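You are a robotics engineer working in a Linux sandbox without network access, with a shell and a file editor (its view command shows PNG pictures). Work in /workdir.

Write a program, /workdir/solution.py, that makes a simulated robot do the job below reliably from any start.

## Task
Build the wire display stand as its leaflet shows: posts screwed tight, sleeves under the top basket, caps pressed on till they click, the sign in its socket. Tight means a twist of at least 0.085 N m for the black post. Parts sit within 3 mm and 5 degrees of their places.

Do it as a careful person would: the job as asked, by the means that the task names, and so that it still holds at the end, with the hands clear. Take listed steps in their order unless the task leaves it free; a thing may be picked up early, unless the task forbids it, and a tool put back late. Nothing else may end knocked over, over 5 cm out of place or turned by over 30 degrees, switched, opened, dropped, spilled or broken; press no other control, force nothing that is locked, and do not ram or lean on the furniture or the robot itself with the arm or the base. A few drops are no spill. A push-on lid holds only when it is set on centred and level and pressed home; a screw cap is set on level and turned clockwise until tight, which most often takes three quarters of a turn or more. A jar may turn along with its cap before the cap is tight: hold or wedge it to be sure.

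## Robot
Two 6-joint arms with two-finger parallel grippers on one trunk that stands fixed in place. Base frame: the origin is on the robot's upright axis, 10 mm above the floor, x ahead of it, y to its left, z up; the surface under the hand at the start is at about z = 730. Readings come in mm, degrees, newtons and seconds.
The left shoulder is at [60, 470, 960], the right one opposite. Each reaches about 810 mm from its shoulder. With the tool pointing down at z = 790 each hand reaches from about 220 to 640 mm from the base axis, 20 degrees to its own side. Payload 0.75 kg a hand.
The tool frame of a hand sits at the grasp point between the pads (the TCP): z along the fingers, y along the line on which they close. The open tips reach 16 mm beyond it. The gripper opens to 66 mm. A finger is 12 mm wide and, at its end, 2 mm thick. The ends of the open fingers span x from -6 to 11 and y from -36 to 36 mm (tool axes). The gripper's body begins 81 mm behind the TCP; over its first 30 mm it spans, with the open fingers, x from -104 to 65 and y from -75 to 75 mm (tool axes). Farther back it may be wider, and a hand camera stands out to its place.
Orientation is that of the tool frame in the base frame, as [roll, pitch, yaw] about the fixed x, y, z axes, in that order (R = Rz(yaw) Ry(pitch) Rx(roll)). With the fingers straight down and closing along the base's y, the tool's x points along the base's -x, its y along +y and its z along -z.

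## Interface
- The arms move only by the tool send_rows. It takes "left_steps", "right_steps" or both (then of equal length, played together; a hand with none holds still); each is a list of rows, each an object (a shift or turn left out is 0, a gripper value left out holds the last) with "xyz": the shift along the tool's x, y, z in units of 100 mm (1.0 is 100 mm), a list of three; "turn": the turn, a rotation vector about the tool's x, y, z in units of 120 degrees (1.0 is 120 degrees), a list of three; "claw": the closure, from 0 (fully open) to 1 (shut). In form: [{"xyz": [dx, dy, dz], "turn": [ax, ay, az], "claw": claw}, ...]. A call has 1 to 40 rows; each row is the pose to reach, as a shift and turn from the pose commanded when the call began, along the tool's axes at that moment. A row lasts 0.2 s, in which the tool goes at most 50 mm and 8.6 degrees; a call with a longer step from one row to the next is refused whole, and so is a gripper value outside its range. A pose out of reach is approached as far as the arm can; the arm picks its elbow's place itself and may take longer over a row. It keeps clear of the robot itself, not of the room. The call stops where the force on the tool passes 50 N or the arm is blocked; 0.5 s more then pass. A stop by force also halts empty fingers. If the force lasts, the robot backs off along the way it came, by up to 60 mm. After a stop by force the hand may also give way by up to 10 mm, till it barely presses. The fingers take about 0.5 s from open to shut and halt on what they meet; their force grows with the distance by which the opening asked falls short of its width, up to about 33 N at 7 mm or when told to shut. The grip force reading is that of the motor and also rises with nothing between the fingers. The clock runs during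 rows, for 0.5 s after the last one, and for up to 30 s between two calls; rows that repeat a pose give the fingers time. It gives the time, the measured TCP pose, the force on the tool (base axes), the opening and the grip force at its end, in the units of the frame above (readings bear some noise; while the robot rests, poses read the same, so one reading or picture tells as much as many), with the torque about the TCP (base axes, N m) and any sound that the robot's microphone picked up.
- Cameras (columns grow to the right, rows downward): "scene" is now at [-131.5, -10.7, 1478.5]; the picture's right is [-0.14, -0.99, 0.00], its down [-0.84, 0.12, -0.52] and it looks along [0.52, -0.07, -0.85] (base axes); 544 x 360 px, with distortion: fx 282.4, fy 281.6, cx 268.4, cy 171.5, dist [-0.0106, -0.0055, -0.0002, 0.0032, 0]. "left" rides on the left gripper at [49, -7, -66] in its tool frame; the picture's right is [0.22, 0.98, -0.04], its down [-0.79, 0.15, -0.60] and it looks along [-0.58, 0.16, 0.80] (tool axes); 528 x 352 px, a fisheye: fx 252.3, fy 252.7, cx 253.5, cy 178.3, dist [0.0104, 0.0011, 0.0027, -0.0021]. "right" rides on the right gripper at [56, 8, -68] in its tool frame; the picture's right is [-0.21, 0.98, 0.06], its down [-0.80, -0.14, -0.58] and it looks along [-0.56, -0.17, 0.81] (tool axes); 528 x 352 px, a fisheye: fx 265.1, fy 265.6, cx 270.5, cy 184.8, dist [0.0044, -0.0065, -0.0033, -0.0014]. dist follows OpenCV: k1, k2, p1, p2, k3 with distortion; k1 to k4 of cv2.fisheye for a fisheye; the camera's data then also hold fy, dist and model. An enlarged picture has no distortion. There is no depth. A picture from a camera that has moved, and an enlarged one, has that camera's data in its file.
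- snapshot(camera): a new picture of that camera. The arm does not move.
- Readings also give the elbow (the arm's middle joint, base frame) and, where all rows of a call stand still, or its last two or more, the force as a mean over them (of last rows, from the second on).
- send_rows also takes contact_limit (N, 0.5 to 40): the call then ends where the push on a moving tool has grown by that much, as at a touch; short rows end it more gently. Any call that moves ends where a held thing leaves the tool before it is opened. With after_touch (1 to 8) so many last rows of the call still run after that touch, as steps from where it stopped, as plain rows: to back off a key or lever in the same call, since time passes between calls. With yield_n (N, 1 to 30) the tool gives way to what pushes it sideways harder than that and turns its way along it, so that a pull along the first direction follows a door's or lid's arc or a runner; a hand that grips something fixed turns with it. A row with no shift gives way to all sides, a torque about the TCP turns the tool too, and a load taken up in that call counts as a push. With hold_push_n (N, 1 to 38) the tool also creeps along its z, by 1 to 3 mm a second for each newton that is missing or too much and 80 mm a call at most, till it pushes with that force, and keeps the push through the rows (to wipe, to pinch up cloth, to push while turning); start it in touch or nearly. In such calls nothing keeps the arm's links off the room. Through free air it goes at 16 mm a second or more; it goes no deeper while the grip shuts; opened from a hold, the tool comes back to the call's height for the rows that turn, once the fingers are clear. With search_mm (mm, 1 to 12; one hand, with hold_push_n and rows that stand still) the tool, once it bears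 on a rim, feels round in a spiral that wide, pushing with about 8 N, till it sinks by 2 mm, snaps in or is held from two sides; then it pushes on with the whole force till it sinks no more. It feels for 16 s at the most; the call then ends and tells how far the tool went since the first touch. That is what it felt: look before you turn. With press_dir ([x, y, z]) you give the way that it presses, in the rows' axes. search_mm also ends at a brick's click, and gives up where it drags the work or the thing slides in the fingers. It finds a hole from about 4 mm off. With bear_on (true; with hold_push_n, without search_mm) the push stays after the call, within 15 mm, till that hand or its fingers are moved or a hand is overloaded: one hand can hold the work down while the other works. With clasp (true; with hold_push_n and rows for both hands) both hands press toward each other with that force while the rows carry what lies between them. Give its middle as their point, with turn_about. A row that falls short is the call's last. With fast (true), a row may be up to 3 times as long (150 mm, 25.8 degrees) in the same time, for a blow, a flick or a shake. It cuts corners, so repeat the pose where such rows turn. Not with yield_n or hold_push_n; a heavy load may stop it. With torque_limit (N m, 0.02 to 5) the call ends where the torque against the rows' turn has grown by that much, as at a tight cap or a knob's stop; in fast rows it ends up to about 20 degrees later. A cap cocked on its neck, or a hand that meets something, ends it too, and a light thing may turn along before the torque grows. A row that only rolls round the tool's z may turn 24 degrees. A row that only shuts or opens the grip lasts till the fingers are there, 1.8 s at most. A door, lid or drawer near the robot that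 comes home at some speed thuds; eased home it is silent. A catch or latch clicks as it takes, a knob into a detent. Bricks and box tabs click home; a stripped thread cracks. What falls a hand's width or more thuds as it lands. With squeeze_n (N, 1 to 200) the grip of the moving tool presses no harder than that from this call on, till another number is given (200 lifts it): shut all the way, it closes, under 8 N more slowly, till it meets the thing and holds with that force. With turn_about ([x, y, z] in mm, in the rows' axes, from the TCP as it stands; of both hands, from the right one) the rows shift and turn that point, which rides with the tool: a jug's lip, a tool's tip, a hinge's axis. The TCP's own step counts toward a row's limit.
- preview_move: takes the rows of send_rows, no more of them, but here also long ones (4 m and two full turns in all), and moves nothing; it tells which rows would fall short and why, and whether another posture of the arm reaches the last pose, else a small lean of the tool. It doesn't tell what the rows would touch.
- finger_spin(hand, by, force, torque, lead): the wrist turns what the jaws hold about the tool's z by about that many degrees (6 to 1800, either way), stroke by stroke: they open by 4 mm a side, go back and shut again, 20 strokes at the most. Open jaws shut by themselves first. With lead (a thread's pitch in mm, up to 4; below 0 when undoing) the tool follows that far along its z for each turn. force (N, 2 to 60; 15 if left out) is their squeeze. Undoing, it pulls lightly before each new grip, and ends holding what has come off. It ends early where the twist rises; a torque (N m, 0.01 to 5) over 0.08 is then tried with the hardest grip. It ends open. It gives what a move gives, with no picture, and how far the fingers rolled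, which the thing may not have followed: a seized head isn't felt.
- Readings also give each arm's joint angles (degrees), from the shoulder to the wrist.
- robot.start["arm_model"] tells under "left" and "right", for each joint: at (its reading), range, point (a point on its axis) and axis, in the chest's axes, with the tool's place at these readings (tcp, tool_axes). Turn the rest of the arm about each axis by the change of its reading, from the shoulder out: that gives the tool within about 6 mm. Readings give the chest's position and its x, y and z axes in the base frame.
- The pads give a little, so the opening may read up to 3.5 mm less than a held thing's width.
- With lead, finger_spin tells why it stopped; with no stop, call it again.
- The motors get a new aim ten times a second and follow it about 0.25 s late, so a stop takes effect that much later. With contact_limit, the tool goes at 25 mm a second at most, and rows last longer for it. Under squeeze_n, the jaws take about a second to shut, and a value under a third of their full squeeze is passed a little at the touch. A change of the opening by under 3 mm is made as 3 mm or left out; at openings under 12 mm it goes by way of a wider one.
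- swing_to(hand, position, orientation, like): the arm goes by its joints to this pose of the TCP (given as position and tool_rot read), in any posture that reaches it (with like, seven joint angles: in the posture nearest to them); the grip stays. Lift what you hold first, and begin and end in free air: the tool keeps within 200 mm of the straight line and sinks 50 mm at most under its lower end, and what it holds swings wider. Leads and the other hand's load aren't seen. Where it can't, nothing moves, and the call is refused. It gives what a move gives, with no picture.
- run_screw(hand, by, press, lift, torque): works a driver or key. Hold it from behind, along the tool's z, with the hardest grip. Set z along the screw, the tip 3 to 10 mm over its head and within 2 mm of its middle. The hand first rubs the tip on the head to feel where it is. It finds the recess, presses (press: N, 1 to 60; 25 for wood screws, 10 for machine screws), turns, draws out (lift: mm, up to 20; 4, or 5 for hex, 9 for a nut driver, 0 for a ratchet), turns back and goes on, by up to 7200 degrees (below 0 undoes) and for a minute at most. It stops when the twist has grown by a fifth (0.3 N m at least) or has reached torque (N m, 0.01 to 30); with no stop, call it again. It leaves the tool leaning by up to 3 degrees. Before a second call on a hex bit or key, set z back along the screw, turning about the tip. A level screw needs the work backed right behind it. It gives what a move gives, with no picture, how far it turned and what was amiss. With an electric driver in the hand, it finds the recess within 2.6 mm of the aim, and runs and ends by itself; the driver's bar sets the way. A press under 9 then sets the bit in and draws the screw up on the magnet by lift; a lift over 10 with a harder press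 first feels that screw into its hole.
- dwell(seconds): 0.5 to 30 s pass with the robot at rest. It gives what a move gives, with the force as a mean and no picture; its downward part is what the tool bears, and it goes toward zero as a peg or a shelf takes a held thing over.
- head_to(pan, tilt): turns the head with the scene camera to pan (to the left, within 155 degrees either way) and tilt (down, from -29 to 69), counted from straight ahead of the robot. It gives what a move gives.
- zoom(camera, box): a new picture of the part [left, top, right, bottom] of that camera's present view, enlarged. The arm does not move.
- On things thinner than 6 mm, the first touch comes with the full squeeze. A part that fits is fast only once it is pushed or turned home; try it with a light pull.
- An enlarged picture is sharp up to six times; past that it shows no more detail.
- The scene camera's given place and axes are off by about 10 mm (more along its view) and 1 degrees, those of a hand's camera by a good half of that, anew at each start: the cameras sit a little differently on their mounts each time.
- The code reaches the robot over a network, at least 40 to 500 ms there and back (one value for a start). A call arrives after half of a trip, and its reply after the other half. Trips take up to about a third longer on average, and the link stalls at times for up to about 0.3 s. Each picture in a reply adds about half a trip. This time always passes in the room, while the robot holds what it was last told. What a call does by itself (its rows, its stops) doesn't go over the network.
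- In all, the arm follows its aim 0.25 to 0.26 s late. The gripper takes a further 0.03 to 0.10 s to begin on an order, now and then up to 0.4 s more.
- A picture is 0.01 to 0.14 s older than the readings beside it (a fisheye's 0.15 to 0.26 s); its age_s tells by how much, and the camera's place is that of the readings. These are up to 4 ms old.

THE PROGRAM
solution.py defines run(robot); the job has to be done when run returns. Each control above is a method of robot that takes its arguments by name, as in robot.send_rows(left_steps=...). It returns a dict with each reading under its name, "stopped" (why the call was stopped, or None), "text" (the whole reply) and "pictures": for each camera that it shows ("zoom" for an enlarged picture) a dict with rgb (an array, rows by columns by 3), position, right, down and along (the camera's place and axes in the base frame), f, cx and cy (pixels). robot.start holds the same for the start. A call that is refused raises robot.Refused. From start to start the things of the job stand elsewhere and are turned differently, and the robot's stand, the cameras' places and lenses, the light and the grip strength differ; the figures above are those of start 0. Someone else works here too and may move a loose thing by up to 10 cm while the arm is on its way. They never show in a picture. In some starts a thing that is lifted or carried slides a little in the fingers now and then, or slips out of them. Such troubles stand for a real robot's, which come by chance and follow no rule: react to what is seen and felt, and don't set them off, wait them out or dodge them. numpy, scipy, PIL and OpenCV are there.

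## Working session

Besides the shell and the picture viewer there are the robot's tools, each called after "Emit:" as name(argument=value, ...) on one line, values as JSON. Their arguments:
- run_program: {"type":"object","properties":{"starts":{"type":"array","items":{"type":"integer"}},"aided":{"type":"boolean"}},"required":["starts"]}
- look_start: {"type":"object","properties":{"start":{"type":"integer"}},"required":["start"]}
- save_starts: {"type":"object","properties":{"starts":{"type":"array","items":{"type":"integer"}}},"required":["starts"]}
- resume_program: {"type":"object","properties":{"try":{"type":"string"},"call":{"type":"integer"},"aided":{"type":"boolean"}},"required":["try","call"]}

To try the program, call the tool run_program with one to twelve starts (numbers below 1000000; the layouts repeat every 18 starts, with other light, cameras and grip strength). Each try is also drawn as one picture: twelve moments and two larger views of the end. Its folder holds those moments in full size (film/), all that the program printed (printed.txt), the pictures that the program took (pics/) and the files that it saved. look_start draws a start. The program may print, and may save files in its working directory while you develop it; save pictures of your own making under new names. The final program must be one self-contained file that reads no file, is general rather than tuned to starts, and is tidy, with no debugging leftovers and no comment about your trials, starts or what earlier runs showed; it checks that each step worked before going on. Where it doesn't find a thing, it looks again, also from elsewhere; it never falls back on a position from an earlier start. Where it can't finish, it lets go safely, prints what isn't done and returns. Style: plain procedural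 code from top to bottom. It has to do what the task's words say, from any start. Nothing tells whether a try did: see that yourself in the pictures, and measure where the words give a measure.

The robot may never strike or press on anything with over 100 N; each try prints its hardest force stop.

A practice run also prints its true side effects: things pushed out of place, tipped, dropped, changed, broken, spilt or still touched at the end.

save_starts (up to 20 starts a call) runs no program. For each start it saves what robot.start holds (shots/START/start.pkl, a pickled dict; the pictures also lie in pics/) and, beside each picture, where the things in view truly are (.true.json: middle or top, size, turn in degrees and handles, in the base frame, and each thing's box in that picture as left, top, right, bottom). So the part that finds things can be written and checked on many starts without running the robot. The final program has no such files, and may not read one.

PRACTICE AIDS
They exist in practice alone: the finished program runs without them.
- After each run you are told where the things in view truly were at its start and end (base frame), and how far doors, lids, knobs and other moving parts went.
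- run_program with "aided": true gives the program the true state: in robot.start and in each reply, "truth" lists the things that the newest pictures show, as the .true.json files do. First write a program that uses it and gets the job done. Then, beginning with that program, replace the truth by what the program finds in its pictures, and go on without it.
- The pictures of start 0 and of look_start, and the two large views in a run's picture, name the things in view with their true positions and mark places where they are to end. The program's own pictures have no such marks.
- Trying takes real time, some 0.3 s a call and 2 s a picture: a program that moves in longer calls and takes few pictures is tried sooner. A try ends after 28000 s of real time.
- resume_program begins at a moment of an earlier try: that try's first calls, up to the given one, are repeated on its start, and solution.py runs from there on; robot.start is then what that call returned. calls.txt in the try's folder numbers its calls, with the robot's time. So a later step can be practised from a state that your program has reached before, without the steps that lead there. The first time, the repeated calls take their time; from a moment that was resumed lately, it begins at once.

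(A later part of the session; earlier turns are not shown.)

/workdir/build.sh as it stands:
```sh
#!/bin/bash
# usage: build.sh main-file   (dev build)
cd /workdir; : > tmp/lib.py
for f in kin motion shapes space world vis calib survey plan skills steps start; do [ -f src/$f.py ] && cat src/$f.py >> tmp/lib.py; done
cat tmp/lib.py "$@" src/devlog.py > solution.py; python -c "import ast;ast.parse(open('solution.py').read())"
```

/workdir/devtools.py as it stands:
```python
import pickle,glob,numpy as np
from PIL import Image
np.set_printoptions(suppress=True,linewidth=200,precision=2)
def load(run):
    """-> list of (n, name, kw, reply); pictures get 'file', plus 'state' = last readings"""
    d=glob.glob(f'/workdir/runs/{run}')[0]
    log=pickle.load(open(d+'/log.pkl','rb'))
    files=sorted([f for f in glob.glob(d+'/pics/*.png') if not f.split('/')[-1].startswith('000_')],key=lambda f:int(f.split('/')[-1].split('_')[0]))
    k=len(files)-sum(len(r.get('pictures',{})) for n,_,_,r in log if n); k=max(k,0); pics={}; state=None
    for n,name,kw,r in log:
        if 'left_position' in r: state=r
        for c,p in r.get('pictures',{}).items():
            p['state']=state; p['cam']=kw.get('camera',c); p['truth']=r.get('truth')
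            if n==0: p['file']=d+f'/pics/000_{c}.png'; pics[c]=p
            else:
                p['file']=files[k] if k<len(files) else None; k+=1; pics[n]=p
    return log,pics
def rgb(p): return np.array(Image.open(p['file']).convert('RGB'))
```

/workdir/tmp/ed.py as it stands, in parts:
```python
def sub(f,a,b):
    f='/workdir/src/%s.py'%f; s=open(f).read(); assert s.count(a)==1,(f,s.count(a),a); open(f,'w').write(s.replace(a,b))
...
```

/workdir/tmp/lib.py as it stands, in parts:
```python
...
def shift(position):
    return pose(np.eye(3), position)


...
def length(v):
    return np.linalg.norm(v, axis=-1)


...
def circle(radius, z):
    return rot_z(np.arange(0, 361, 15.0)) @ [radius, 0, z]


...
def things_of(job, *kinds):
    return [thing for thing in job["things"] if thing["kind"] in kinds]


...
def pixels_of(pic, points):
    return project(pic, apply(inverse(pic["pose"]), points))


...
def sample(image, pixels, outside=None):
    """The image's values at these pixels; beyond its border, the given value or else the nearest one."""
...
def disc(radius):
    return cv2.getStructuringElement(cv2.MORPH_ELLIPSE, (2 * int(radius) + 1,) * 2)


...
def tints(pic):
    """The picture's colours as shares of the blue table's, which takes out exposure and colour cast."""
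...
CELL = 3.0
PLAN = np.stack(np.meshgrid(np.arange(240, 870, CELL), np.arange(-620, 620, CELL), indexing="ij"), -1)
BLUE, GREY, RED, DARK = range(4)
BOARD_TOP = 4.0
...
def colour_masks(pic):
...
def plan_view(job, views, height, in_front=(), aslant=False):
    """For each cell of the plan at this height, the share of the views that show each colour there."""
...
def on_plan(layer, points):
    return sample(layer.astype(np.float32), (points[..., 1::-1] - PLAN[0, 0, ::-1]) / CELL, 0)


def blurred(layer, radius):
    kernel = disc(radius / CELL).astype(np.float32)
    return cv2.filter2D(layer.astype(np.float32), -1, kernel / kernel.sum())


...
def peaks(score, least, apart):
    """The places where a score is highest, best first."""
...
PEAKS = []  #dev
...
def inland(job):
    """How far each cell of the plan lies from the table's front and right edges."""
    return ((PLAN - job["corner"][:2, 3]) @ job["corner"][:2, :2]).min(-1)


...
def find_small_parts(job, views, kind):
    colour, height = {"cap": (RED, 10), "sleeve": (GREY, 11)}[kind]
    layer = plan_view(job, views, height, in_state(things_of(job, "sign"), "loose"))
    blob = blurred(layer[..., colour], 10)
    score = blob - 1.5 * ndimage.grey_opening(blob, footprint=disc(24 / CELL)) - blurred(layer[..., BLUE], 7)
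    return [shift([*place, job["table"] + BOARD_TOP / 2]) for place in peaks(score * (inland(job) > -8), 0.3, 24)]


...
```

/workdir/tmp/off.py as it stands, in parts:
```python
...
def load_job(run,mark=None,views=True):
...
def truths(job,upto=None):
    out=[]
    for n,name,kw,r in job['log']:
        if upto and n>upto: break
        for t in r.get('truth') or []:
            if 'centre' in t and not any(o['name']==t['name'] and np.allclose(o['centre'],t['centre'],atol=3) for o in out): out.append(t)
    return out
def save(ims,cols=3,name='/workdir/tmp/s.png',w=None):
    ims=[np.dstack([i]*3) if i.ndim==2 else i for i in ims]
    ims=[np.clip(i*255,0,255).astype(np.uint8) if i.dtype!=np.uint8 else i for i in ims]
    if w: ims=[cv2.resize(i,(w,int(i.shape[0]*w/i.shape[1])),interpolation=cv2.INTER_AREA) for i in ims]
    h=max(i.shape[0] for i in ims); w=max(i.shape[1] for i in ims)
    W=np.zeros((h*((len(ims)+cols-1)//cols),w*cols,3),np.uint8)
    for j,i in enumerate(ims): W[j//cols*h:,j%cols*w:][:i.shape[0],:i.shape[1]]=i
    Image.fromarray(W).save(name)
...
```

```bash
cd /workdir; grep 'found [sc]' runs/042_start74/notes.txt | cut -c1-150 | sed -n '1,9p;46,48p'; cat src/vis.py
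```

```text
135 found sign [0.45, 0.18, 0.13, 0.1] [0.85 0.03 0.12 0.  ]
135 found sleeve [0.79, 0.46, 0.33] [0.71 0.61 0.69]
135 found cap [0.97, 0.96, 0.95, 0.93, 0.8, 0.42] [0.75 0.78 0.77 0.81 0.2  0.05]
174 found sign [0.55, 0.15, 0.12, 0.11] [0.86 0.91 0.04 0.04 0.25]
174 found sleeve [0.82, 0.56, 0.52] [0.74 0.74 0.46 0.63 0.47 0.66]
174 found cap [0.97, 0.96, 0.96, 0.94, 0.81, 0.44] [0.81 0.76 0.79 0.78 0.79 0.77 0.78 0.82 0.19 0.23]
219 found sign [0.55] [0.89 0.9 ]
219 found sleeve [0.78, 0.55, 0.48, 0.32] [0.74 0.74 0.68 0.74 0.61 0.72 0.  ]
219 found cap [0.98, 0.97, 0.92, 0.92, 0.76, 0.42] [0.8  0.78 0.74 0.78 0.75 0.8  0.74 0.8  0.19 0.21]
754 found sign [0.44, 0.13, 0.11] [0.89 0.89 0.   0.03]
754 found sleeve [0.81, 0.49, 0.41, 0.35, 0.33] [0.75 0.79 0.71 0.56 0.   0.4  0.   0.75]
754 found cap [0.96, 0.96, 0.93, 0.84, 0.81] [0.81 0.78 0.81 0.77 0.81 0.79 0.82 0.75 0.06]


# ---------------------------------------------------------------- pictures

# Cross sections of a finger: z, least and most x, inner and outer y from the pad.
FINGER_SECTIONS = np.array([[16.5, -3.5, 8.5, 0, 2.5], [-5, -10, 14, 0, 11], [-55, -26, 27, 4, 31], [-75, -28, 29, 4, 37]])


def middle_pixel(pic):
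    return np.array([pic["cx"], pic["cy"]]) - (0.75 if pic.get("model") == "fisheye" else 0.5)


def project(pic, points):
    """Pixels of points given in the camera's frame."""
    x, y, z = points[..., 0], points[..., 1], points[..., 2]
    if pic.get("model") == "fisheye":
        off = np.maximum(np.hypot(x, y), 1e-9)
        angle = np.minimum(np.arctan2(off, z), 1.45)
        gain = angle * np.polyval(np.append(pic["dist"][::-1], 1.0), angle ** 2) / off
    else:
        gain = 1.0 / np.maximum(z, 0.15 * np.hypot(x, y) + 1e-9)
    return np.stack([pic["f"] * gain * x, pic.get("fy", pic["f"]) * gain * y], -1) + middle_pixel(pic)


def rays(pic, pixels):
    """Unit directions, in the camera's frame, through these pixels."""
    pixels = np.asarray(pixels, float) - middle_pixel(pic)
    x, y = pixels[..., 0] / pic["f"], pixels[..., 1] / pic.get("fy", pic["f"])
    if pic.get("model") != "fisheye":
        return unit(np.stack([x, y, np.ones_like(x)], -1))
    angle = bent = np.maximum(np.hypot(x, y), 1e-9)
    for _ in range(6):
        angle = bent / np.polyval(np.append(pic["dist"][::-1], 1.0), np.minimum(angle, 1.45) ** 2)
    return np.stack([np.sin(angle) * x / bent, np.sin(angle) * y / bent, np.cos(angle)], -1)


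def pixels_of(pic, points):
    return project(pic, apply(inverse(pic["pose"]), points))


def points_at_height(pic, pixels, height):
    ways = rays(pic, pixels) @ pic["pose"][:3, :3].T
    return pic["pose"][:3, 3] + ways * (height - pic["pose"][2, 3]) / np.minimum(ways[..., 2:], -1e-3)


def sample(image, pixels, outside=None):
    """The image's values at these pixels; beyond its border, the given value or else the nearest one."""
    flat = np.asarray(pixels, np.float32).reshape(-1, 2)
    padded = np.zeros((-(-max(len(flat), 1) // 1000) * 1000, 2), np.float32)
    padded[:len(flat)] = flat
    out = cv2.remap(image, padded.reshape(-1, 1000, 2), None, cv2.INTER_LINEAR, borderValue=outside or 0,
                    borderMode=cv2.BORDER_REPLICATE if outside is None else cv2.BORDER_CONSTANT)
    return out.reshape((-1,) + image.shape[2:])[:len(flat)].reshape(np.shape(pixels)[:-1] + image.shape[2:])


def disc(radius):
    return cv2.getStructuringElement(cv2.MORPH_ELLIPSE, (2 * int(radius) + 1,) * 2)


def hidden_pixels(pic, mount):
    """Mask of the hand's own fingers and of the fisheye's dark corners."""
    mask = np.zeros(pic["rgb"].shape[:2], np.uint8)
    if pic.get("model") == "fisheye":
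        mask = cv2.circle(mask + 255, (int(pic["cx"]), int(pic["cy"])), 262, 0, -1)
    for side in (1, -1):
        for first, last in zip(FINGER_SECTIONS, FINGER_SECTIONS[1:]):
            points = [[x, side * (pic["width"] / 2 + y), z] for z, least, most, *ys in np.linspace(first, last, 6)
                      for x in np.linspace(least, most, 4) for y in ys]
            pixels = np.round(project(pic, apply(inverse(mount), points))).astype(np.int32)
            cv2.fillConvexPoly(mask, cv2.convexHull(pixels), 255)
    return cv2.dilate(mask, disc(1 + pic["f"] / 150))


def locate_camera(job, pic):
    arm = job[pic["hand"]]
    pic["tool"] = forward(pic["hand"], pic["q"] + joint_errors(arm["errors"], pic["gravity"], pic["way"]))
    pic["pose"] = pic["tool"] @ arm["mount"]
    pic["hidden"] = hidden_pixels(pic, arm["mount"])
    for ball in placed_balls(inverse(pic["pose"]), pic["other arm"]):
        if ball[2] > 1.5 * ball[3]:
            pixels = project(pic, ball[:3] + 1.15 * ball[3] * unit(grid(*[(-1, 0, 1)] * 3)))
            cv2.fillConvexPoly(pic["hidden"], cv2.convexHull(np.round(pixels).astype(np.int32)), 255)
    return pic


def take_picture(job, hand, points=None, least=45):
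    """A picture from a hand's camera: the whole view, or enlarged round the given points."""
    arm = job[hand]
    rest(job)
    if points is None:
        pic = job["robot"].snapshot(camera=hand)["pictures"][hand]
    else:
        size = np.array(arm["lens"]["rgb"].shape[1::-1])
        pixels = project(arm["lens"], apply(inverse(true_tool(job, hand) @ arm["mount"]), np.reshape(points, (-1, 3))))
        pixels = np.clip(pixels, 0, size)
        half = np.clip(np.ptp(pixels, axis=0).max() / 2 + 12, least, 140)
        middle = np.clip((pixels.min(0) + pixels.max(0)) / 2, half + np.array([30, 0]), size - half - [30, 0])
        pic = job["robot"].zoom(camera=hand, box=[int(v) for v in (*(middle - half), *(middle + half))])["pictures"]["zoom"]
    pic["n"] = job["robot"].n  #dev
    other = OTHER[hand]
    pic["other arm"] = arm_balls(other, true_joints(job, other), hand_balls(job, other, job[other]["width"]))
    return locate_camera(job, dict(pic, hand=hand, **{key: arm[key] for key in ("q", "way", "gravity", "width")}))


def tints(pic):
    """The picture's colours as shares of the blue table's, which takes out exposure and colour cast."""
    if "tints" not in pic:
        colours = cv2.GaussianBlur(pic["rgb"].astype(np.float32), (0, 0), 0.6) + 2
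        some = colours[::4, ::4][pic["hidden"][::4, ::4] == 0]
        blue = some[(some[:, 2] > 1.14 * some[:, 0]) & (some[:, 2] > 0.9 * some[:, 1]) & (some[:, 2] > 62)]
        if len(blue) < 0.03 * len(some):
            blue = np.percentile(some, 85, axis=0, keepdims=True) * [0.45, 0.6, 0.8]
        pic["tints"] = colours / np.percentile(blue, 60, axis=0).astype(np.float32)
    return pic["tints"]


# ---------------------------------------------------------------- fitting shapes made of round rods to pictures

def moved(frame, rods):
    return np.hstack([apply(frame, rods[:, :3]), apply(frame, rods[:, 3:6]), rods[:, 6:]])


def circle_axes(rods):
    axis = unit(rods[:, 3:6] - rods[:, :3])
    across = unit(np.cross(axis, rods[:, :3] + [1e-4, 2e-4, 0.0]))
    return axis, across, np.cross(axis, across)


def silhouette(pic, shape, frame, fine=1):
    """Mask of the pixels that a shape covers at this pose in the camera's frame."""
    mask = np.zeros(np.array(pic["rgb"].shape[:2]) * fine, np.uint8)
    rods = moved(frame, shape[0])
    pieces = [apply(frame, np.linspace(line[:-1], line[1:], 5).reshape(-1, 3)) for line, _ in shape[1]]
    _, across, toward = circle_axes(rods)
    turn = np.linspace(0, 2 * np.pi, 28, endpoint=False)[:, None]
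    for one, ring in zip(rods, across[:, None] * np.cos(turn) + toward[:, None] * np.sin(turn)):
        t = np.linspace(0, 1, 2 + int(length(one[3:6] - one[:3]) / 30))[:, None, None]
        points = one[:3] + t * (one[3:6] - one[:3]) + ring * (one[6] + t * (one[7] - one[6]))
        pieces += list(np.hstack([points[:-1], points[1:]]))
    for points in pieces:
        if points[:, 2].min() > 5:
            pixels = np.round(((project(pic, points) + 0.5) * fine - 0.5) * 8).astype(np.int32)
            cv2.fillConvexPoly(mask, cv2.convexHull(pixels), 255, shift=3)
    return mask


def outline(pic, rods):
    """Points, tangents and outward normals along the contours of rods, as the camera sees them."""
    axis, across, toward = circle_axes(rods)
    span = length(rods[:, 3:6] - rods[:, :3])
    spacing = 2.5 * length(rods[:, :3] + rods[:, 3:6]) / pic["f"]
    slope = (rods[:, 7] - rods[:, 6]) / span
    level = -np.sum(rods[:, :3] * axis, axis=1)
    lean = (rods[:, 6] + slope * level) / np.maximum(-np.sum(rods[:, :3] * toward, axis=1), 1e-6)
    pieces = []
    counts = np.clip(np.round(span / spacing), 0, 70).astype(int)
    i = np.repeat(np.arange(len(rods)), counts)
    t = np.concatenate([(np.arange(n) + 0.5) / max(n, 1) for n in counts])[:, None]
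    s = np.clip(lean[i], -1, 1)[:, None]
    for side in (1.0, -1.0):
        out = side * across[i] * np.sqrt(1 - s ** 2) + toward[i] * s
        points = rods[i, :3] + t * span[i, None] * axis[i] + out * (rods[i, 6:7] + t * (rods[i, 7:8] - rods[i, 6:7]))
        pieces.append((points, unit(axis[i] + out * slope[i, None]), out, np.abs(lean[i]) < 1))
    counts = np.where(rods[:, 6] > 3.0, np.clip(2 * np.pi * rods[:, 6] / spacing, 16, 120), 0).astype(int)
    i = np.repeat(np.arange(len(rods)), counts)
    turn = np.concatenate([2 * np.pi * (np.arange(n) + 0.5) / max(n, 1) for n in counts])[:, None]
    out = across[i] * np.cos(turn) + toward[i] * np.sin(turn)
    for end, sign in ((0, -1.0), (1, 1.0)):
        points = rods[i, 3 * end:3 * end + 3] + out * rods[i, 6 + end, None]
        face_seen, wall_seen = sign * (level[i] - end * span[i]) > 0, np.sin(turn[:, 0]) > lean[i]
        pieces.append((points, np.cross(axis[i], out), out + sign * axis[i], face_seen != wall_seen))
    points, tangents, outward, real = (np.concatenate(piece) for piece in zip(*pieces))
    normals = unit(np.cross(points, tangents))
    normals *= np.sign(np.sum(normals * outward, axis=1))[:, None]
    return points[real], tangents[real], normals[real]


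def contour_pixels(pic, points, tangents, normals):
    """Pixels of contour points, the outward direction there, and the pixels to a millimetre."""
    pixels = project(pic, points)
    along = unit(project(pic, points + 0.1 * tangents) - pixels)
    out = np.stack([-along[:, 1], along[:, 0]], -1)
    gain = np.sum(out * (project(pic, points + 0.1 * normals) - pixels), axis=1) * 10
    return pixels, out * np.sign(gain)[:, None], np.abs(gain)


def visible_outline(pic, shape, frame, hidden):
    """The points of a shape's contour and of its faces' edges that are in view, with tangents and normals."""
    pieces = [np.zeros((3, 0, 3))]
    if len(shape[0]):
        contour = np.array(outline(pic, moved(frame, shape[0])))
        pixels, out, _ = contour_pixels(pic, *contour)
        own = silhouette(pic, shape, frame, 2)
        pieces.append(contour[:, np.all([sample(own, (pixels + gap * out) * 2 + 0.5) < 100 for gap in (1.5, 3.0)], axis=0)])
    for line, faces in shape[1]:
        line = apply(frame, line)
        for first, last in zip(line, line[1:]):
            if np.sum(faces @ frame[:3, :3].T @ unit(first) < (-0.12 if len(shape[0]) else 0.0)) == 1:
                count = 1 + int(length(project(pic, last) - project(pic, first)) / 5)
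                points = first + (last - first) * (np.arange(count)[:, None] + 0.5) / count
                tangents = np.tile(unit(last - first), (count, 1))
                pieces.append(np.array([points, tangents, unit(np.cross(points, tangents))]))
    contour = np.concatenate(pieces, axis=1)
    pixels, out, _ = contour_pixels(pic, *contour)
    keep = (contour[0, :, 2] > 15) & np.all((pixels > 4) & (pixels < np.array(hidden.shape[::-1]) - 5), axis=1)
    return contour[:, keep & (sample(hidden, pixels + 2 * out) < 100) & (sample(hidden, pixels - out) < 100)]


def find_edges(pic, image, points, tangents, normals, reach, contrast=0.03):
    """For each contour point, the plane through the camera and the nearest edge, and that edge's strength.

    In an image with one channel an edge is a rise outward; with more channels it is any change.
    """
    pixels, out, gain = contour_pixels(pic, points, tangents, normals)
    steps = np.arange(-np.ceil(reach) - 1.5, np.ceil(reach) + 1.6, 0.5)
    profile = sample(image, pixels[:, None] + steps[:, None] * out[:, None])
    rise = (profile[:, 4:] + profile[:, 3:-1] - profile[:, 1:-3] - profile[:, :-4]) / 3
    rise = length(rise) if rise.ndim == 3 else rise
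    before, here, after = rise[:, :-2], rise[:, 1:-1], rise[:, 2:]
    peak = (here >= before) & (here > after) & (here > contrast)
    best = np.argmax(peak * np.sqrt(np.abs(here)) * np.exp(-0.5 * (steps[3:-3] / (0.8 * reach)) ** 2), axis=1)
    row = np.arange(len(points))
    a, b, c = before[row, best], here[row, best], after[row, best]
    offset = steps[3:-3][best] + 0.25 * np.clip((a - c) / np.minimum(a - 2 * b + c, -1e-9), -1, 1)
    planes = unit(np.cross(rays(pic, pixels + offset[:, None] * out), tangents))
    planes *= (np.sign(np.sum(planes * normals, axis=1)) * gain)[:, None]
    return planes, peak[row, best] * np.clip(b / (3 * contrast), 0, 1)


def fit_shape(pic, image, shape, frame, doubt, reaches, hidden=None, start=None):
    """Move a shape from its expected pose (frame, in the camera's) till its contours lie on the image's edges.

    doubt is the covariance of that pose: turns, then shifts, in the shape's own axes. Returns the pose
    found, what the picture alone tells of it (an inverse covariance), and how many points found their edge.
    """
    expected, frame = frame, frame if start is None else start
    trust = np.linalg.inv(doubt)
    blur = max(0.5, pic["f"] / length(frame[:3, 3]) * 0.12)
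    for turn, reach in enumerate(reaches):
        if turn in (0, len(reaches) - 2):
            points, tangents, normals = visible_outline(pic, shape, frame, pic["hidden"] if hidden is None else hidden)
            if len(points) < 10:
                return {"pose": expected, "told": np.zeros((6, 6)), "share": 0.0, "count": 0}
            local = apply(inverse(frame), points), tangents @ frame[:3, :3], normals @ frame[:3, :3]
        planes, found = find_edges(pic, image, apply(frame, local[0]), local[1] @ frame[:3, :3].T,
                                   local[2] @ frame[:3, :3].T, max(reach, 3 * blur))
        swell = 0.0
        for spread in np.maximum(reach * np.array([0.7, 0.4, 0.25]), blur):
            error = np.sum(planes * apply(frame, local[0]), axis=1) + swell
            weight = found / (1 + (error / spread) ** 2) ** 2 / (1 + 4 * spread ** 2)
            turned = planes @ frame[:3, :3]
            slopes = np.hstack([np.radians(np.cross(local[0], turned)), turned, np.ones((len(error), 1))])
            told, pull = slopes.T @ (slopes * weight[:, None]), slopes.T @ (weight * error)
            told[6, 6] += 2.0 / blur ** 2
            change = inverse(expected) @ frame
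            pull += np.append(trust @ np.append(vector_of(change[:3, :3]), change[:3, 3]), 2.0 / blur ** 2 * swell)
            step = -np.linalg.solve(told + np.pad(trust, (0, 1)), pull)
            frame = frame @ pose(rot_of(step[:3]), step[3:6])
            swell += step[6]
    good = found * (np.abs(np.sum(planes * apply(frame, local[0]), axis=1) + swell) < 1.6 * blur)
    pic.setdefault("dbg", []).append((project(pic, apply(frame, local[0])), good > 0, swell))  #dev
    pic["close"] = np.mean(found * np.exp(-((np.sum(planes * apply(frame, local[0]), axis=1) + swell) / 0.9) ** 2))  #dev
    return {"pose": frame, "told": told[:6, :6] - np.outer(told[:6, 6], told[6, :6]) / told[6, 6],
            "share": good.mean(), "count": good.sum()}


def motion_in(frame):
    """The matrix that carries a small turn and shift over into the axes of the given frame."""
    back = frame[:3, :3].T
    return np.block([[back, np.zeros((3, 3))], [back @ np.radians(np.cross(np.eye(3), frame[:3, 3])).T, back]])


def doubt_of(degrees, millimetres, frame=np.eye(4)):
    """Covariance of a thing's pose from turns and shifts of the axes in which it has the given frame."""
    return motion_in(frame) * np.append(np.broadcast_to(degrees, 3), np.broadcast_to(millimetres, 3)) ** 2.0 @ motion_in(frame).T


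def redness(pic, points, hidden):
    """The share of these points, in the camera's frame, that show red or pink; those that are hidden count half."""
    pixels = project(pic, points)
    colours = np.log(sample(tints(pic), pixels))
    red = (colours @ [1, -1.5, 0.5] > 0.3) & (colours[..., 0] > -0.3)
    return np.where(sample(hidden, pixels, 255) < 100, red, 0.5).mean(-1)


def search_shape(pic, image, shape, paint, frame, doubt, hidden):
    """Among poses that the doubt allows, the one whose contours lie best on edges and whose paint lies best on red."""
    chance = np.random.default_rng(3)
    points, _, normals = visible_outline(pic, shape, frame, np.zeros_like(hidden))
    if len(points) < 10:
        return frame
    some = chance.permutation(len(points))[:160]
    gain = pic["f"] / np.median(length(points))
    points, normals = apply(inverse(frame), points[some]), normals[some] @ frame[:3, :3]
    slopes = np.hstack([np.radians(np.cross(points, normals)), normals])
    spread = np.sqrt(np.mean(np.sum(slopes @ doubt * slopes, axis=1)))
    root, best = np.linalg.cholesky(doubt), np.zeros((20, 6))
    for width in 1.2 * 0.5 ** np.arange(max(1, np.log2(spread / 0.12))):
        gap = np.clip(0.35 * width * spread, 1.5 / gain, 2.5 + 1.5 / gain)
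        smooth = cv2.GaussianBlur(image, (0, 0), 0.6 * gap * gain)
        draws = np.vstack([best, np.repeat(best, 30, axis=0) + width * chance.normal(size=(600, 6))])
        frames = frame @ pose(rot_of((draws @ root.T)[:, :3]), (draws @ root.T)[:, 3:])
        outer, inner = (project(pic, apply(frames, points + side * gap * normals)) for side in (1, -1))
        rise = sample(smooth, outer) - sample(smooth, inner)
        strength = np.tanh((length(rise) if rise.ndim == 3 else 2 * rise) / 0.6)
        scores = np.where(sample(hidden, inner, 255) < 100, strength, 0.2).mean(-1) - 0.004 * np.sum(draws ** 2, axis=1)
        if len(paint):
            scores += 0.7 * redness(pic, apply(frames, paint), hidden)
        best = draws[np.argsort(-scores)[:20]]
    return frames[np.argmax(scores)]


def covered_by(job, pic, things):
    """Mask of the pixels that the hand's fingers or these things take up."""
    mask = np.zeros_like(pic["hidden"])
    for thing in things:
        mask |= silhouette(pic, shape_of(job, thing["kind"]), inverse(pic["pose"]) @ thing["pose"])
    return pic["hidden"] | cv2.dilate(mask, disc(2 + pic["f"] / 250))


def measure(job, pic, thing, doubt):
    """Fit a thing to a picture near where it is thought to be, leaving out what stands in front of it.

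    The base is fitted together with the black parts that are fast on it.
    """
    def distance(one):
        return length(outer_points(job, one).mean(0) - pic["pose"][:3, 3]) - 100 * (one["state"] == "held")

    rods, lines = shape_of(job, thing["kind"])
    joined = [part for part in things_of(job, "post", "basket") if part["state"] == "fitted" and thing is job["base"]]
    for part in joined:
        rods = np.vstack([rods, moved(inverse(thing["pose"]) @ part["pose"], rods_of(job, part["kind"]))])
    in_front = [other for other in things_of(job, "basket", *WANTED) if not any(other is one for one in joined + [thing])
                and other["state"] != "lost" and distance(other) < distance(thing) + 150 * (thing["kind"] not in WANTED)]
    hidden = covered_by(job, pic, in_front)
    image = tints(pic) if thing["kind"] in WANTED else tints(pic).max(-1)
    frame = inverse(pic["pose"]) @ thing["pose"]
    paint = np.reshape([points * job["scale"] for points, face in PAINT.get(thing["kind"], [])
                        if frame[:3, :3] @ face @ unit(apply(frame, points.mean(0))) < -0.25], (-1, 3))
    edge_on = thing["kind"] == "sign" and not len(paint)
    if edge_on:
        rods, lines = shape_of(job, "plate")
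        hidden &= ~silhouette(pic, shape_of(job, "ridge"), frame) if job[pic["hand"]]["load"] is thing else 255
    start = search_shape(pic, image, (rods, lines), paint, frame, doubt, hidden)
    wires_off = (0, -1, 1) if thing["kind"] not in WANTED and doubt[3, 3] > 16 else (0,)
    fit = max((fit_shape(pic, image, (rods, lines), frame, doubt, (6, 4, 2.5, 1.5, 1.5), hidden,
                         start @ shift([wires * WIRE_PITCH * job["scale"], 0, 0])) for wires in wires_off), key=lambda fit: fit["share"])
    if thing["kind"] == "sign" and not edge_on and redness(pic, apply(fit["pose"], paint), hidden) < 0.5:
        fit["share"] = 0.0
    return dict(fit, pose=pic["pose"] @ fit["pose"], sure=not edge_on)
```

```bash
cd /workdir/tmp; cat > w1.py <<'EOF'
from off import *
job=load_job('042_start74','survey',False)
views=[job['pic'](k) for k,p in job['ex']['pics'].items() if p.get('model')=='fisheye' and k<=135]
print([v['n'] for v in views])
L=plan_view(job,views,11)
ims=[cv2.resize(L[::-1,::-1,[2,1,0]],None,fx=1.3,fy=1.3)]
for v in views[-8:-4]:
    ims.append(v['rgb'])
    for c in ([324,61,752],[314,-127,752],[422,-174,752],[530,-142,752]):
        px=pixels_of(v,np.array(c,float)); t=np.log(sample(tints(v),px)); print(v['n'],px.round(),t,round(float(t[0]-t[2]),2))
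ims.append(colour_masks(v)[...,[2,1,0]])
save(ims,3)
EOF
python w1.py
```

```text
[5, 8, 12, 16, 20, 24, 28, 32, 37, 41, 45, 53, 57, 62, 66, 72, 78, 82, 86, 91, 95, 102, 105, 108, 111, 115, 118, 126, 129, 132, 135]
108 [482. 155.] [ 0.23  0.1  -0.08] 0.31
108 [450.  28.] [-1.28 -1.33 -1.51] 0.23
108 [353.  40.] [-1.5  -1.46 -1.5 ] -0.01
108 [285. 123.] [-1.26 -1.27 -1.33] 0.07
111 [450.  82.] [-1.16 -1.2  -1.3 ] 0.14
111 [356. -77.] [ 0.47  0.08 -0.42] 0.89
111 [238. -40.] [-0.02 -0.03  0.01] -0.03
111 [201.  45.] [ 0.28  0.15 -0.03] 0.31
115 [586.  35.] [-3.59 -3.8  -3.87] 0.27
115 [ 494. -112.] [ 0.61  0.23 -0.35] 0.96
115 [398. -76.] [-0.07 -0.07 -0.05] -0.02
115 [364.  27.] [-1.25 -1.24 -1.23] -0.02
118 [491. -87.] [-0.3  -0.37 -0.43] 0.13
118 [ 339. -209.] [ 0.51  0.08 -0.46] 0.97
118 [ 232. -155.] [-0.1  -0.09 -0.06] -0.04
118 [223. -36.] [-0.07 -0.06 -0.05] -0.03
```

View /workdir/tmp/s.png

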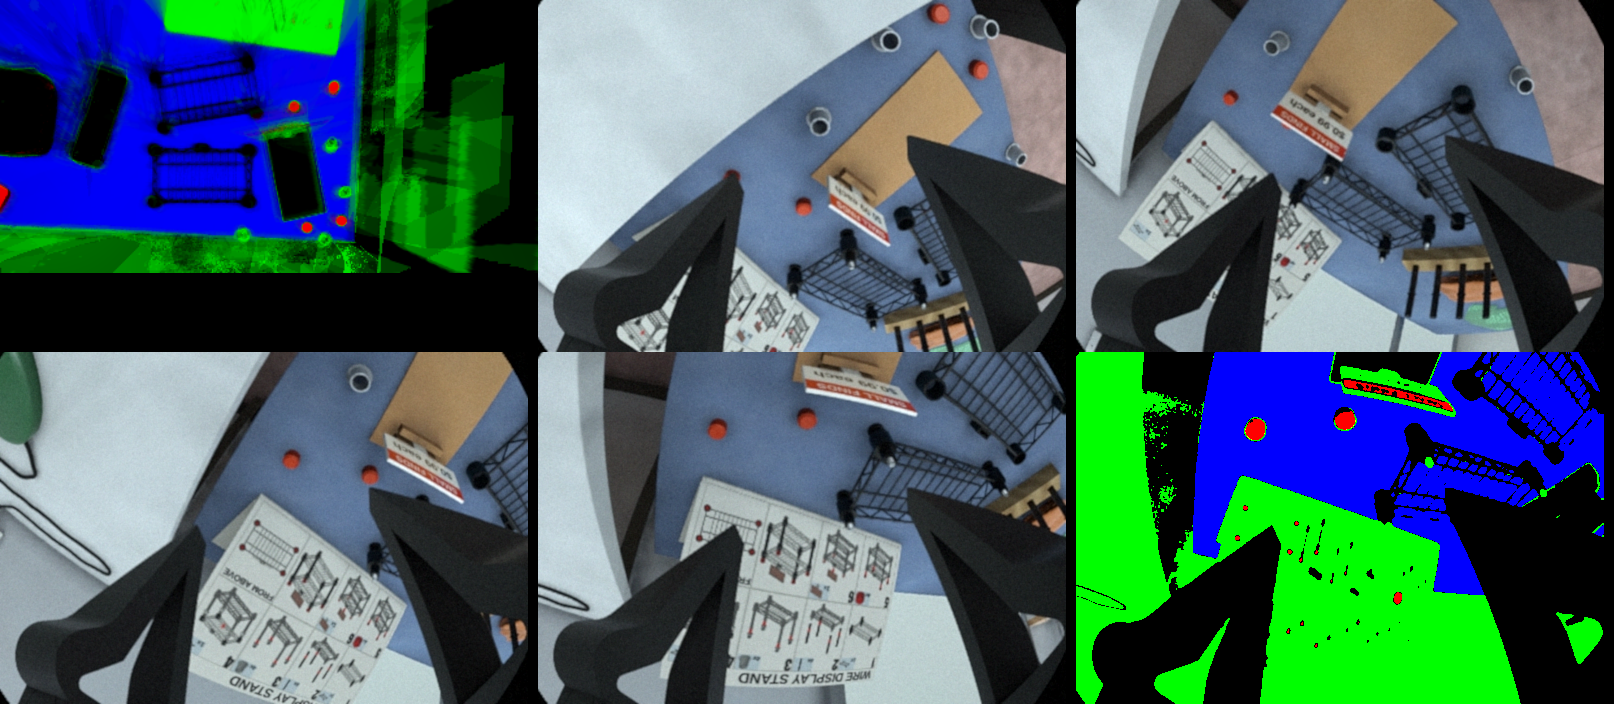

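```bash
cd /workdir/tmp; cat t7.py ../both.sh; cat > w2.py <<'EOF'
from off import *
runs=[os.path.basename(d) for p in ('021','022','041','042') for d in sorted(glob.glob('/workdir/runs/%s_*'%p))]
def variants(job,views):
    out=[]
    L=plan_view(job,views,11,things_of(job,'sign'))
    for mask,k,kb in ((-1000,1.5,1),(-12,1.5,1),(-12,1.5,0.6),(-12,1.2,0.6)):
        blob=blurred(L[...,GREY]*(inland(job)>mask),11)
        out.append((blob-k*ndimage.grey_opening(blob,footprint=disc(24/CELL))-kb*blurred(L[...,BLUE],7))*(inland(job)>-8))
    return out
for run in runs[int(sys.argv[1])::2]:
    try: job=load_job(run,'survey',False)
    except Exception as e: continue
    ks=[k for k,p in job['ex']['pics'].items() if p.get('model')=='fisheye' and k<=min(job['n'],165)]
    views=[job['pic'](k) for k in ks]
    T=np.array([t['centre'][:2] for t in truths(job,job['n']) if t['name']=='tapered sleeve'])
    s=''
    for sc in variants(job,views):
        lib.PEAKS.clear(); P=peaks(sc,0.08,24); v=np.array(lib.PEAKS); tr=np.array([length(T-p).min()<12 for p in P])
        s+=' | %d %.2f f%.2f n%d'%(tr.sum(),v[tr].min(),v[~tr].max(initial=0),(v[~tr]>0.15).sum())
    print(run,len(T),s,flush=True)
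EOF
(python w2.py 0 > a0.txt & python w2.py 1 > a1.txt; wait; cat a0.txt a1.txt)
```

```text
from off import *
J=pickle.load(open('tmp/jobs.pkl','rb')); ims=[]
def d(p):
    if not np.isfinite(p['cost']): return '--'
    return '%s%s%.0f/%d'%(p['hand'][0],'>' if p.get('giver') is not None else '',p['cost'],180-tilt_of(p['tool']))
def load(h,tool,fr): return '%.1f'%gravity_torques(h,joints_for(h,tool),.38,(inverse(tool)@fr)[:3,3])[1]
for s,job in J.items():
    if len(sys.argv)>1 and str(s) not in sys.argv: continue
    t0=time.time(); old=[(t,t['pose']) for t in job['things']]; o=[]; ex=[]
    try:
        assert choose_work_place(job); f=job['work']; o=[f[:2,3].round(),yaw_of(f).round(),tilt_of(f).round(1)]; ex=[('base',f,(0,160,160))]
        sg=things_of(job,'sign')[0]; P=later_obstacles(job,'sign',job['things']); B=job['basket']
        o+=['sign',d(plan_fetch(job,sg,seat_costs(job,'sign'),P,True))]
        p=plan_parking(job); o+=['park',d(p),load(p['hand'],p['tool'],B['pose']),load(p['hand'],p['spot']@inverse(B['pose'])@p['tool'],p['spot'])]
        job['parking']=inverse(job['base']['pose'])@p['spot']; B['pose']=p['spot']; B['state']='placed'; ex.append(('basket',f@job['parking'],(120,120,255)))
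        p=plan_slide(job,obstacles(job,things_of(job,'base','basket','sleeve','cap'))); o+=['slide',d(p)]
        swept=[one for fr in p['path'][::2] for one in thing_prisms(job,'basket',fr)]
        for phase in (0,1):
            for kind in ('sleeve','cap'):
                if phase: o.append(kind)
                for part,k,c in pairings(job,kind,range(4)):
                    inway=ball_gaps(placed_balls(part['pose'],thing_balls(job,kind)),swept).min()<8
                    inway|=least_costs(job,kind,part['pose'],later_obstacles(job,kind,[part])).min()>7+least_costs(job,kind,part['pose'],obstacles(job,[part])).min()
                    if (c>1.5*RELAY_COST if phase else inway):
                        p=plan_relay(job,part,seat_costs(job,kind,k),swept*(1-phase)); o.append('%.0f%s:%s'%(c,'*'*(1-phase),d(p)))
                        if p['cost']<(c if phase else np.inf): part['pose']=p['spot']; ex.append((kind,p['spot'],(0,0,255) if kind=='sleeve' else (255,150,0)))
                    elif phase: o.append('%.0f'%c)
            set_pose(job,job['base'],f)
        o+=['post']+['%.0f'%c for _,k,c in pairings(job,'post',[0,3,1,2][:len(things_of(job,'post'))])]
        p=plan_fetch(job,B,seat_costs(job,'basket'),later_obstacles(job,'basket')); o+=['basket',d(p),load(p['hand'],p['tool'],B['pose'])]
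    except (Trouble,AssertionError) as e: o.append(str(e))
    print(s,*o,'%.0fs'%(time.time()-t0),flush=True)
    for t,q in old: t['pose']=q
    ims.append(draw_plan(job,0.3,ex)); cv2.putText(ims[-1],str(s),(4,20),0,0.7,(0,0,0),2)
save(ims,5,'/workdir/tmp/s%s.png'%(sys.argv+[''])[1])
(python tmp/$1 0 1 2 3 4 5 6 7 8 > tmp/o1.txt 2>&1 & python tmp/$1 9 10 11 12 13 14 15 16 17 > tmp/o2.txt 2>&1; wait); cat tmp/o1.txt tmp/o2.txt
python -c "
from PIL import Image; import numpy as np
Image.fromarray(np.vstack([np.array(Image.open('tmp/s%d.png'%k)) for k in (0,9)])).save('tmp/s.png')" 2>/dev/null
021_start2 4  | 4 0.59 f0.24 n2 | 3 0.66 f0.81 n5 | 3 0.66 f0.81 n5 | 3 0.67 f0.83 n5
021_start4 4  | 4 0.48 f0.43 n3 | 4 0.48 f0.43 n2 | 4 0.48 f0.43 n2 | 4 0.54 f0.51 n2
021_start6 4  | 4 0.45 f0.26 n4 | 4 0.45 f0.50 n4 | 4 0.45 f0.51 n4 | 4 0.51 f0.56 n4
021_start8 4  | 4 0.59 f0.33 n4 | 4 0.59 f0.76 n4 | 4 0.59 f0.76 n4 | 4 0.63 f0.78 n4
022_start10 4  | 4 0.66 f0.44 n4 | 4 0.66 f0.70 n4 | 4 0.66 f0.71 n4 | 4 0.71 f0.72 n4
022_start12 4  | 4 0.62 f0.54 n4 | 4 0.62 f0.72 n4 | 4 0.62 f0.72 n4 | 4 0.64 f0.73 n4
022_start14 4  | 4 0.67 f0.28 n4 | 4 0.67 f0.56 n4 | 4 0.67 f0.58 n4 | 4 0.69 f0.60 n4
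022_start16 4  | 4 0.67 f0.40 n4 | 4 0.67 f0.72 n4 | 4 0.67 f0.73 n4 | 4 0.71 f0.74 n4
041_start39 4  | 4 0.51 f0.26 n4 | 4 0.51 f0.41 n4 | 4 0.51 f0.43 n4 | 4 0.55 f0.43 n4
041_start41 4  | 4 0.72 f0.22 n4 | 4 0.72 f0.22 n4 | 4 0.72 f0.32 n4 | 4 0.76 f0.41 n4
041_start45 4  | 4 0.58 f0.22 n4 | 4 0.58 f0.24 n4 | 4 0.58 f0.26 n4 | 4 0.61 f0.26 n4
041_start51 4  | 3 0.77 f0.76 n5 | 3 0.77 f0.79 n5 | 3 0.77 f0.80 n5 | 4 0.79 f0.82 n4
042_start72 4  | 4 0.58 f0.33 n4 | 4 0.58 f0.63 n4 | 4 0.58 f0.63 n4 | 4 0.64 f0.63 n4
042_start74 4  | 3 0.52 f0.29 n5 | 4 0.59 f0.60 n4 | 4 0.59 f0.61 n4 | 4 0.62 f0.61 n4
042_start85 4  | 4 0.50 f0.20 n2 | 4 0.56 f0.63 n4 | 4 0.56 f0.63 n4 | 4 0.60 f0.66 n4
021_start3 4  | 4 0.62 f0.34 n4 | 3 0.80 f0.71 n5 | 3 0.80 f0.71 n5 | 3 0.81 f0.72 n5
021_start5 4  | 4 0.71 f0.36 n4 | 4 0.71 f0.36 n4 | 4 0.71 f0.36 n4 | 4 0.76 f0.38 n4
021_start7 4  | 4 0.52 f0.12 n0 | 4 0.52 f0.12 n0 | 4 0.53 f0.22 n1 | 4 0.56 f0.24 n1
021_start9 4  | 4 0.75 f0.50 n4 | 4 0.75 f0.84 n4 | 4 0.75 f0.84 n4 | 4 0.76 f0.85 n4
022_start11 4  | 4 0.72 f0.57 n4 | 4 0.72 f0.57 n4 | 4 0.72 f0.57 n4 | 4 0.74 f0.64 n4
022_start13 4  | 4 0.69 f0.43 n4 | 4 0.71 f0.85 n4 | 4 0.71 f0.85 n4 | 4 0.75 f0.87 n4
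022_start15 4  | 5 0.31 f0.53 n3 | 4 0.75 f0.80 n4 | 3 0.75 f0.82 n5 | 3 0.78 f0.84 n5
022_start17 4  | 4 0.56 f0.27 n4 | 4 0.59 f0.55 n4 | 4 0.59 f0.56 n4 | 4 0.65 f0.58 n4
041_start40 4  | 4 0.65 f0.39 n4 | 4 0.65 f0.73 n4 | 4 0.65 f0.74 n4 | 4 0.69 f0.75 n4
041_start43 4  | 4 0.65 f0.35 n4 | 4 0.65 f0.72 n4 | 4 0.65 f0.73 n4 | 4 0.70 f0.75 n4
041_start48 4  | 4 0.67 f0.26 n4 | 4 0.67 f0.26 n4 | 4 0.67 f0.36 n4 | 4 0.70 f0.38 n4
041_start60 4  | 4 0.61 f0.74 n4 | 4 0.61 f0.74 n4 | 4 0.62 f0.74 n4 | 4 0.66 f0.77 n4
042_start73 4  | 4 0.67 f0.24 n4 | 4 0.67 f0.77 n4 | 3 0.71 f0.77 n5 | 3 0.73 f0.78 n5
042_start80 4  | 4 0.63 f0.33 n4 | 4 0.63 f0.79 n4 | 4 0.63 f0.79 n4 | 4 0.67 f0.82 n4
042_start86 4  | 4 0.63 f0.35 n4 | 4 0.63 f0.60 n4 | 4 0.64 f0.60 n4 | 4 0.67 f0.61 n4
```

```bash
cd /workdir/tmp; python - <<'EOF'
s=open('w2.py').read()
a=s.index('    for mask,k,kb'); b=s.index('    return out')
s=s[:a]+'''    blob=blurred(L[...,GREY],10)
    for R,k,km in ((24,1.5,0),(24,1.5,0.5),(27,1.5,0.7),(27,1.0,1.0)):
        ring=np.array([on_plan(blurred(L[...,GREY],5),PLAN+w[:2]) for w in circle(R,0)[:24]])
        out.append((blob-k*np.minimum(ring[:12],ring[12:]).max(0)-km*ring.mean(0)-blurred(L[...,BLUE],7))*(inland(job)>-8))
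'''+s[b:]
s=s.replace("sc,0.08,24)","sc,0.08,24)").replace(".min()<12",".min()<16").replace("' | %d %.2f f%.2f n%d'","' | %d %.2f f%.2f'").replace(",(v[~tr]>0.15).sum())",")")
open('w2.py','w').write(s)
EOF
(python w2.py 0 > a0.txt & python w2.py 1 > a1.txt; wait; cat a0.txt a1.txt | cut -c1-3,10-)
```

```text
0212 4  | 4 0.50 f0.57 | 4 0.44 f0.34 | 4 0.49 f0.32 | 4 0.54 f0.28
0214 4  | 4 0.47 f0.83 | 4 0.38 f0.74 | 4 0.40 f0.73 | 4 0.43 f0.69
0216 4  | 4 0.34 f0.49 | 4 0.23 f0.44 | 4 0.23 f0.46 | 4 0.29 f0.42
0218 4  | 4 0.43 f0.65 | 4 0.31 f0.53 | 4 0.30 f0.58 | 4 0.36 f0.54
02210 4  | 4 0.68 f0.63 | 4 0.59 f0.47 | 4 0.61 f0.49 | 4 0.63 f0.47
02212 4  | 4 0.61 f0.67 | 4 0.54 f0.44 | 4 0.56 f0.43 | 4 0.56 f0.40
02214 4  | 4 0.32 f0.74 | 3 0.51 f0.67 | 4 0.23 f0.72 | 4 0.58 f0.31
02216 4  | 3 0.67 f0.72 | 3 0.58 f0.61 | 3 0.58 f0.58 | 4 0.40 f0.52
04139 4  | 4 0.50 f0.58 | 4 0.45 f0.36 | 4 0.46 f0.36 | 4 0.48 f0.31
04141 4  | 4 0.65 f0.65 | 4 0.54 f0.51 | 4 0.63 f0.47 | 4 0.65 f0.39
04145 4  | 5 0.20 f0.66 | 4 0.46 f0.44 | 4 0.48 f0.47 | 4 0.51 f0.37
04151 4  | 4 0.66 f0.54 | 4 0.61 f0.46 | 4 0.66 f0.50 | 4 0.68 f0.51
04272 4  | 4 0.55 f0.61 | 4 0.42 f0.39 | 4 0.41 f0.35 | 4 0.39 f0.29
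04274 4  | 4 0.61 f0.73 | 4 0.49 f0.52 | 4 0.48 f0.49 | 4 0.44 f0.41
04285 4  | 4 0.47 f0.62 | 4 0.37 f0.40 | 4 0.42 f0.38 | 4 0.46 f0.33
0213 4  | 5 0.24 f0.68 | 4 0.47 f0.46 | 4 0.52 f0.44 | 4 0.53 f0.36
0215 4  | 4 0.60 f0.71 | 4 0.51 f0.55 | 4 0.58 f0.52 | 4 0.60 f0.43
0217 4  | 4 0.40 f0.56 | 4 0.31 f0.35 | 4 0.37 f0.35 | 4 0.40 f0.30
0219 4  | 5 0.42 f0.52 | 5 0.30 f0.28 | 5 0.29 f0.34 | 5 0.24 f0.27
02211 4  | 4 0.60 f0.65 | 4 0.55 f0.42 | 4 0.65 f0.40 | 4 0.67 f0.34
02213 4  | 4 0.57 f0.59 | 4 0.49 f0.37 | 4 0.49 f0.41 | 4 0.55 f0.34
02215 4  | 4 0.67 f0.49 | 4 0.59 f0.43 | 4 0.58 f0.45 | 4 0.62 f0.43
02217 4  | 4 0.51 f0.50 | 4 0.39 f0.27 | 4 0.46 f0.28 | 4 0.47 f0.22
04140 4  | 4 0.66 f0.84 | 5 0.47 f0.70 | 5 0.47 f0.69 | 5 0.43 f0.63
04143 4  | 4 0.48 f0.64 | 4 0.37 f0.46 | 4 0.44 f0.47 | 4 0.48 f0.46
04148 4  | 3 0.70 f0.68 | 3 0.65 f0.57 | 3 0.70 f0.61 | 4 0.62 f0.20
04160 4  | 4 0.47 f0.90 | 4 0.37 f0.83 | 4 0.40 f0.83 | 4 0.43 f0.80
04273 4  | 4 0.52 f0.66 | 5 0.28 f0.45 | 4 0.43 f0.42 | 4 0.51 f0.37
04280 4  | 4 0.57 f0.64 | 4 0.49 f0.48 | 4 0.54 f0.54 | 4 0.57 f0.49
04286 4  | 4 0.58 f0.42 | 4 0.51 f0.32 | 4 0.49 f0.31 | 4 0.51 f0.29
```

```bash
cd /workdir/tmp; python - <<'EOF'
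from ed import *
sub('survey','''    score = blob - 1.5 * ndimage.grey_opening(blob, footprint=disc(24 / CELL)) - blurred(layer[..., BLUE], 7)
    return [shift([*place, job["table"] + BOARD_TOP / 2]) for place in peaks(score * (inland(job) > -8), 0.3, 24)]''',
'''    ring = on_plan(blurred(layer[..., colour], 5), PLAN + circle(27, 0)[:24, None, None, :2])
    surround = 1.5 * ndimage.grey_opening(blob, footprint=disc(24 / CELL)) + np.minimum(ring[:12], ring[12:]).max(0) + ring.mean(0)
    score = blob - surround / 2 - blurred(layer[..., BLUE], 7)
    return [shift([*place, job["table"] + BOARD_TOP / 2]) for place in peaks(score * (inland(job) > -8), 0.22, 24)]''')
EOF
cat ed.py; cd ..; ./build.sh; ./both.sh t7.py | cut -c1-200
```

```text
def sub(f,a,b):
    f='/workdir/src/%s.py'%f; s=open(f).read(); assert s.count(a)==1,(f,s.count(a),a); open(f,'w').write(s.replace(a,b))
def func(f,name,new):
    """replace a top-level function (or delete it if new is empty)"""
    import re
    f='/workdir/src/%s.py'%f; s=open(f).read(); m=re.search(r'^def %s\(.*?(?=^\S|\Z)'%name,s[0:],re.S|re.M)
    a=s.index('def %s('%name); m=re.search(r'^[^\s]',s[a+4:],re.M) ; 
    rest=s[a:].split('\n'); k=1
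    while k<len(rest) and (rest[k]=='' or rest[k][0] in ' \t'): k+=1
    tail='\n'.join(rest[k:]); new=new.strip('\n')
    open(f,'w').write((s[:a]+(new+'\n\n\n' if new else '')+tail).rstrip('\n')+'\n')
0 [426.  44.] -105.0 0.0 sign r6/36 park l3/12 10.2 10.9 slide r15/42 inf*:l4/36 sleeve inf:-- 4 3 5 cap 3 2 1 1 post 0 0 2 0 basket l1/0 9.2 8s
1 [414.  44.] -95.0 0.0 sign r18/4 park l6/12 10.7 11.4 slide l10/25 inf*:l1/4 sleeve 8:r13/48 2 0 4 cap 1 2 4 inf:r8/20 post 2 0 0 0 basket l1/0 9.6 16s
2 [408. 194.] -95.0 0.0 sign l6/40 park l3/23 10.5 10.8 slide l7/8 4*:l0/0 sleeve 1 0 1 3 cap 6 3 inf:-- 1 post 0 0 0 basket l0/0 7.0 9s
3 [372.  44.] -90.0 0.0 sign r3/32 park l2/12 9.1 10.6 slide l8/8 sleeve 6 3 1 1 cap 3 1 6 1 post 1 0 0 0 basket l1/4 9.3 7s
4 [390.   2.] -100.0 0.0 sign r1/20 park l5/15 10.2 11.2 slide l8/18 sleeve 4 1 0 1 cap 4 1 1 2 post 0 1 3 0 basket l1/3 9.6 13s
5 [390. -10.] -95.0 0.0 sign r1/20 park r7/3 11.0 11.5 slide r8/18 1*:r1/8 sleeve 0 1 4 1 cap 4 5 3 1 post 0 0 3 1 basket r1/0 10.3 12s
6 [426.  68.] -115.0 0.0 sign r3/32 park l6/28 10.2 11.2 slide l10/8 inf*:l1/4 sleeve 4 0 3 inf:r8/36 cap 0 3 1 3 post 0 0 0 1 basket l2/16 8.5 10s
7 [396.  20.] -90.0 0.0 sign r3/32 park l3/15 10.5 10.9 slide l8/0 sleeve 6 1 2 3 cap 5 4 1 1 post 3 1 0 0 basket l1/4 9.8 5s
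8  7s
9 [390.  50.] -100.0 0.0 sign r3/32 park l4/19 9.9 10.9 slide l8/8 inf*:l1/8 sleeve 2 2 7 3 cap 2 1 0 3 post 0 0 1 0 basket l1/0 8.8 10s
10 [402.   8.] -95.0 0.0 sign r2/28 park l7/15 10.6 11.5 slide r8/24 sleeve 2 6 0 2 cap 1 3 4 2 post 0 1 3 0 basket l1/0 10.1 11s
11 [408.   2.] -95.0 0.0 sign r2/28 park l13/15 11.3 11.9 slide l8/8 sleeve 1 2 4 1 cap 7 2 1 2 post 0 1 4 0 basket l1/0 10.3 13s
12 [402.  92.] -115.0 0.0 sign r5/32 park l2/16 10.7 10.6 slide l9/16 inf*:l0/0 inf*:r1/0 sleeve 6 3 0 2 cap 1 inf:l1/3 1 2 post 0 0 0 0 basket l1/8 8.0 12s
13 [408. 188.] -95.0 0.0 sign r13/32 park l2/12 9.9 10.7 slide l12/12 sleeve 3 2 4 1 cap 2 inf:r1/8 1 3 post 0 0 0 0 basket l1/3 6.8 13s
14 [426.  32.] -100.0 0.0 sign r13/32 park l5/12 10.3 11.2 slide l9/18 9*:l1/16 sleeve 0 5 2 4 cap 1 4 4 inf:r7/19 post 0 0 0 3 basket l1/3 9.3 10s
15 [372.  62.] -90.0 0.0 sign r4/40 park l4/12 9.8 11.1 slide l12/32 5*:l4/32 sleeve 0 4 3 4 cap 4 1 0 9:l2/20 post 1 0 0 0 basket l1/0 9.0 10s
16 [390.  -4.] -100.0 0.0 sign r1/20 park r5/28 10.0 11.0 slide r8/0 sleeve 4 2 2 1 cap 6 1 3 2 post 0 1 0 3 basket r1/4 10.4 10s
17 [396.  26.] -95.0 0.0 sign r3/32 park l4/15 9.9 11.0 slide l7/8 sleeve 1 6 3 2 cap 0 7 3 2 post 0 0 0 2 basket r1/12 10.5 6s
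```

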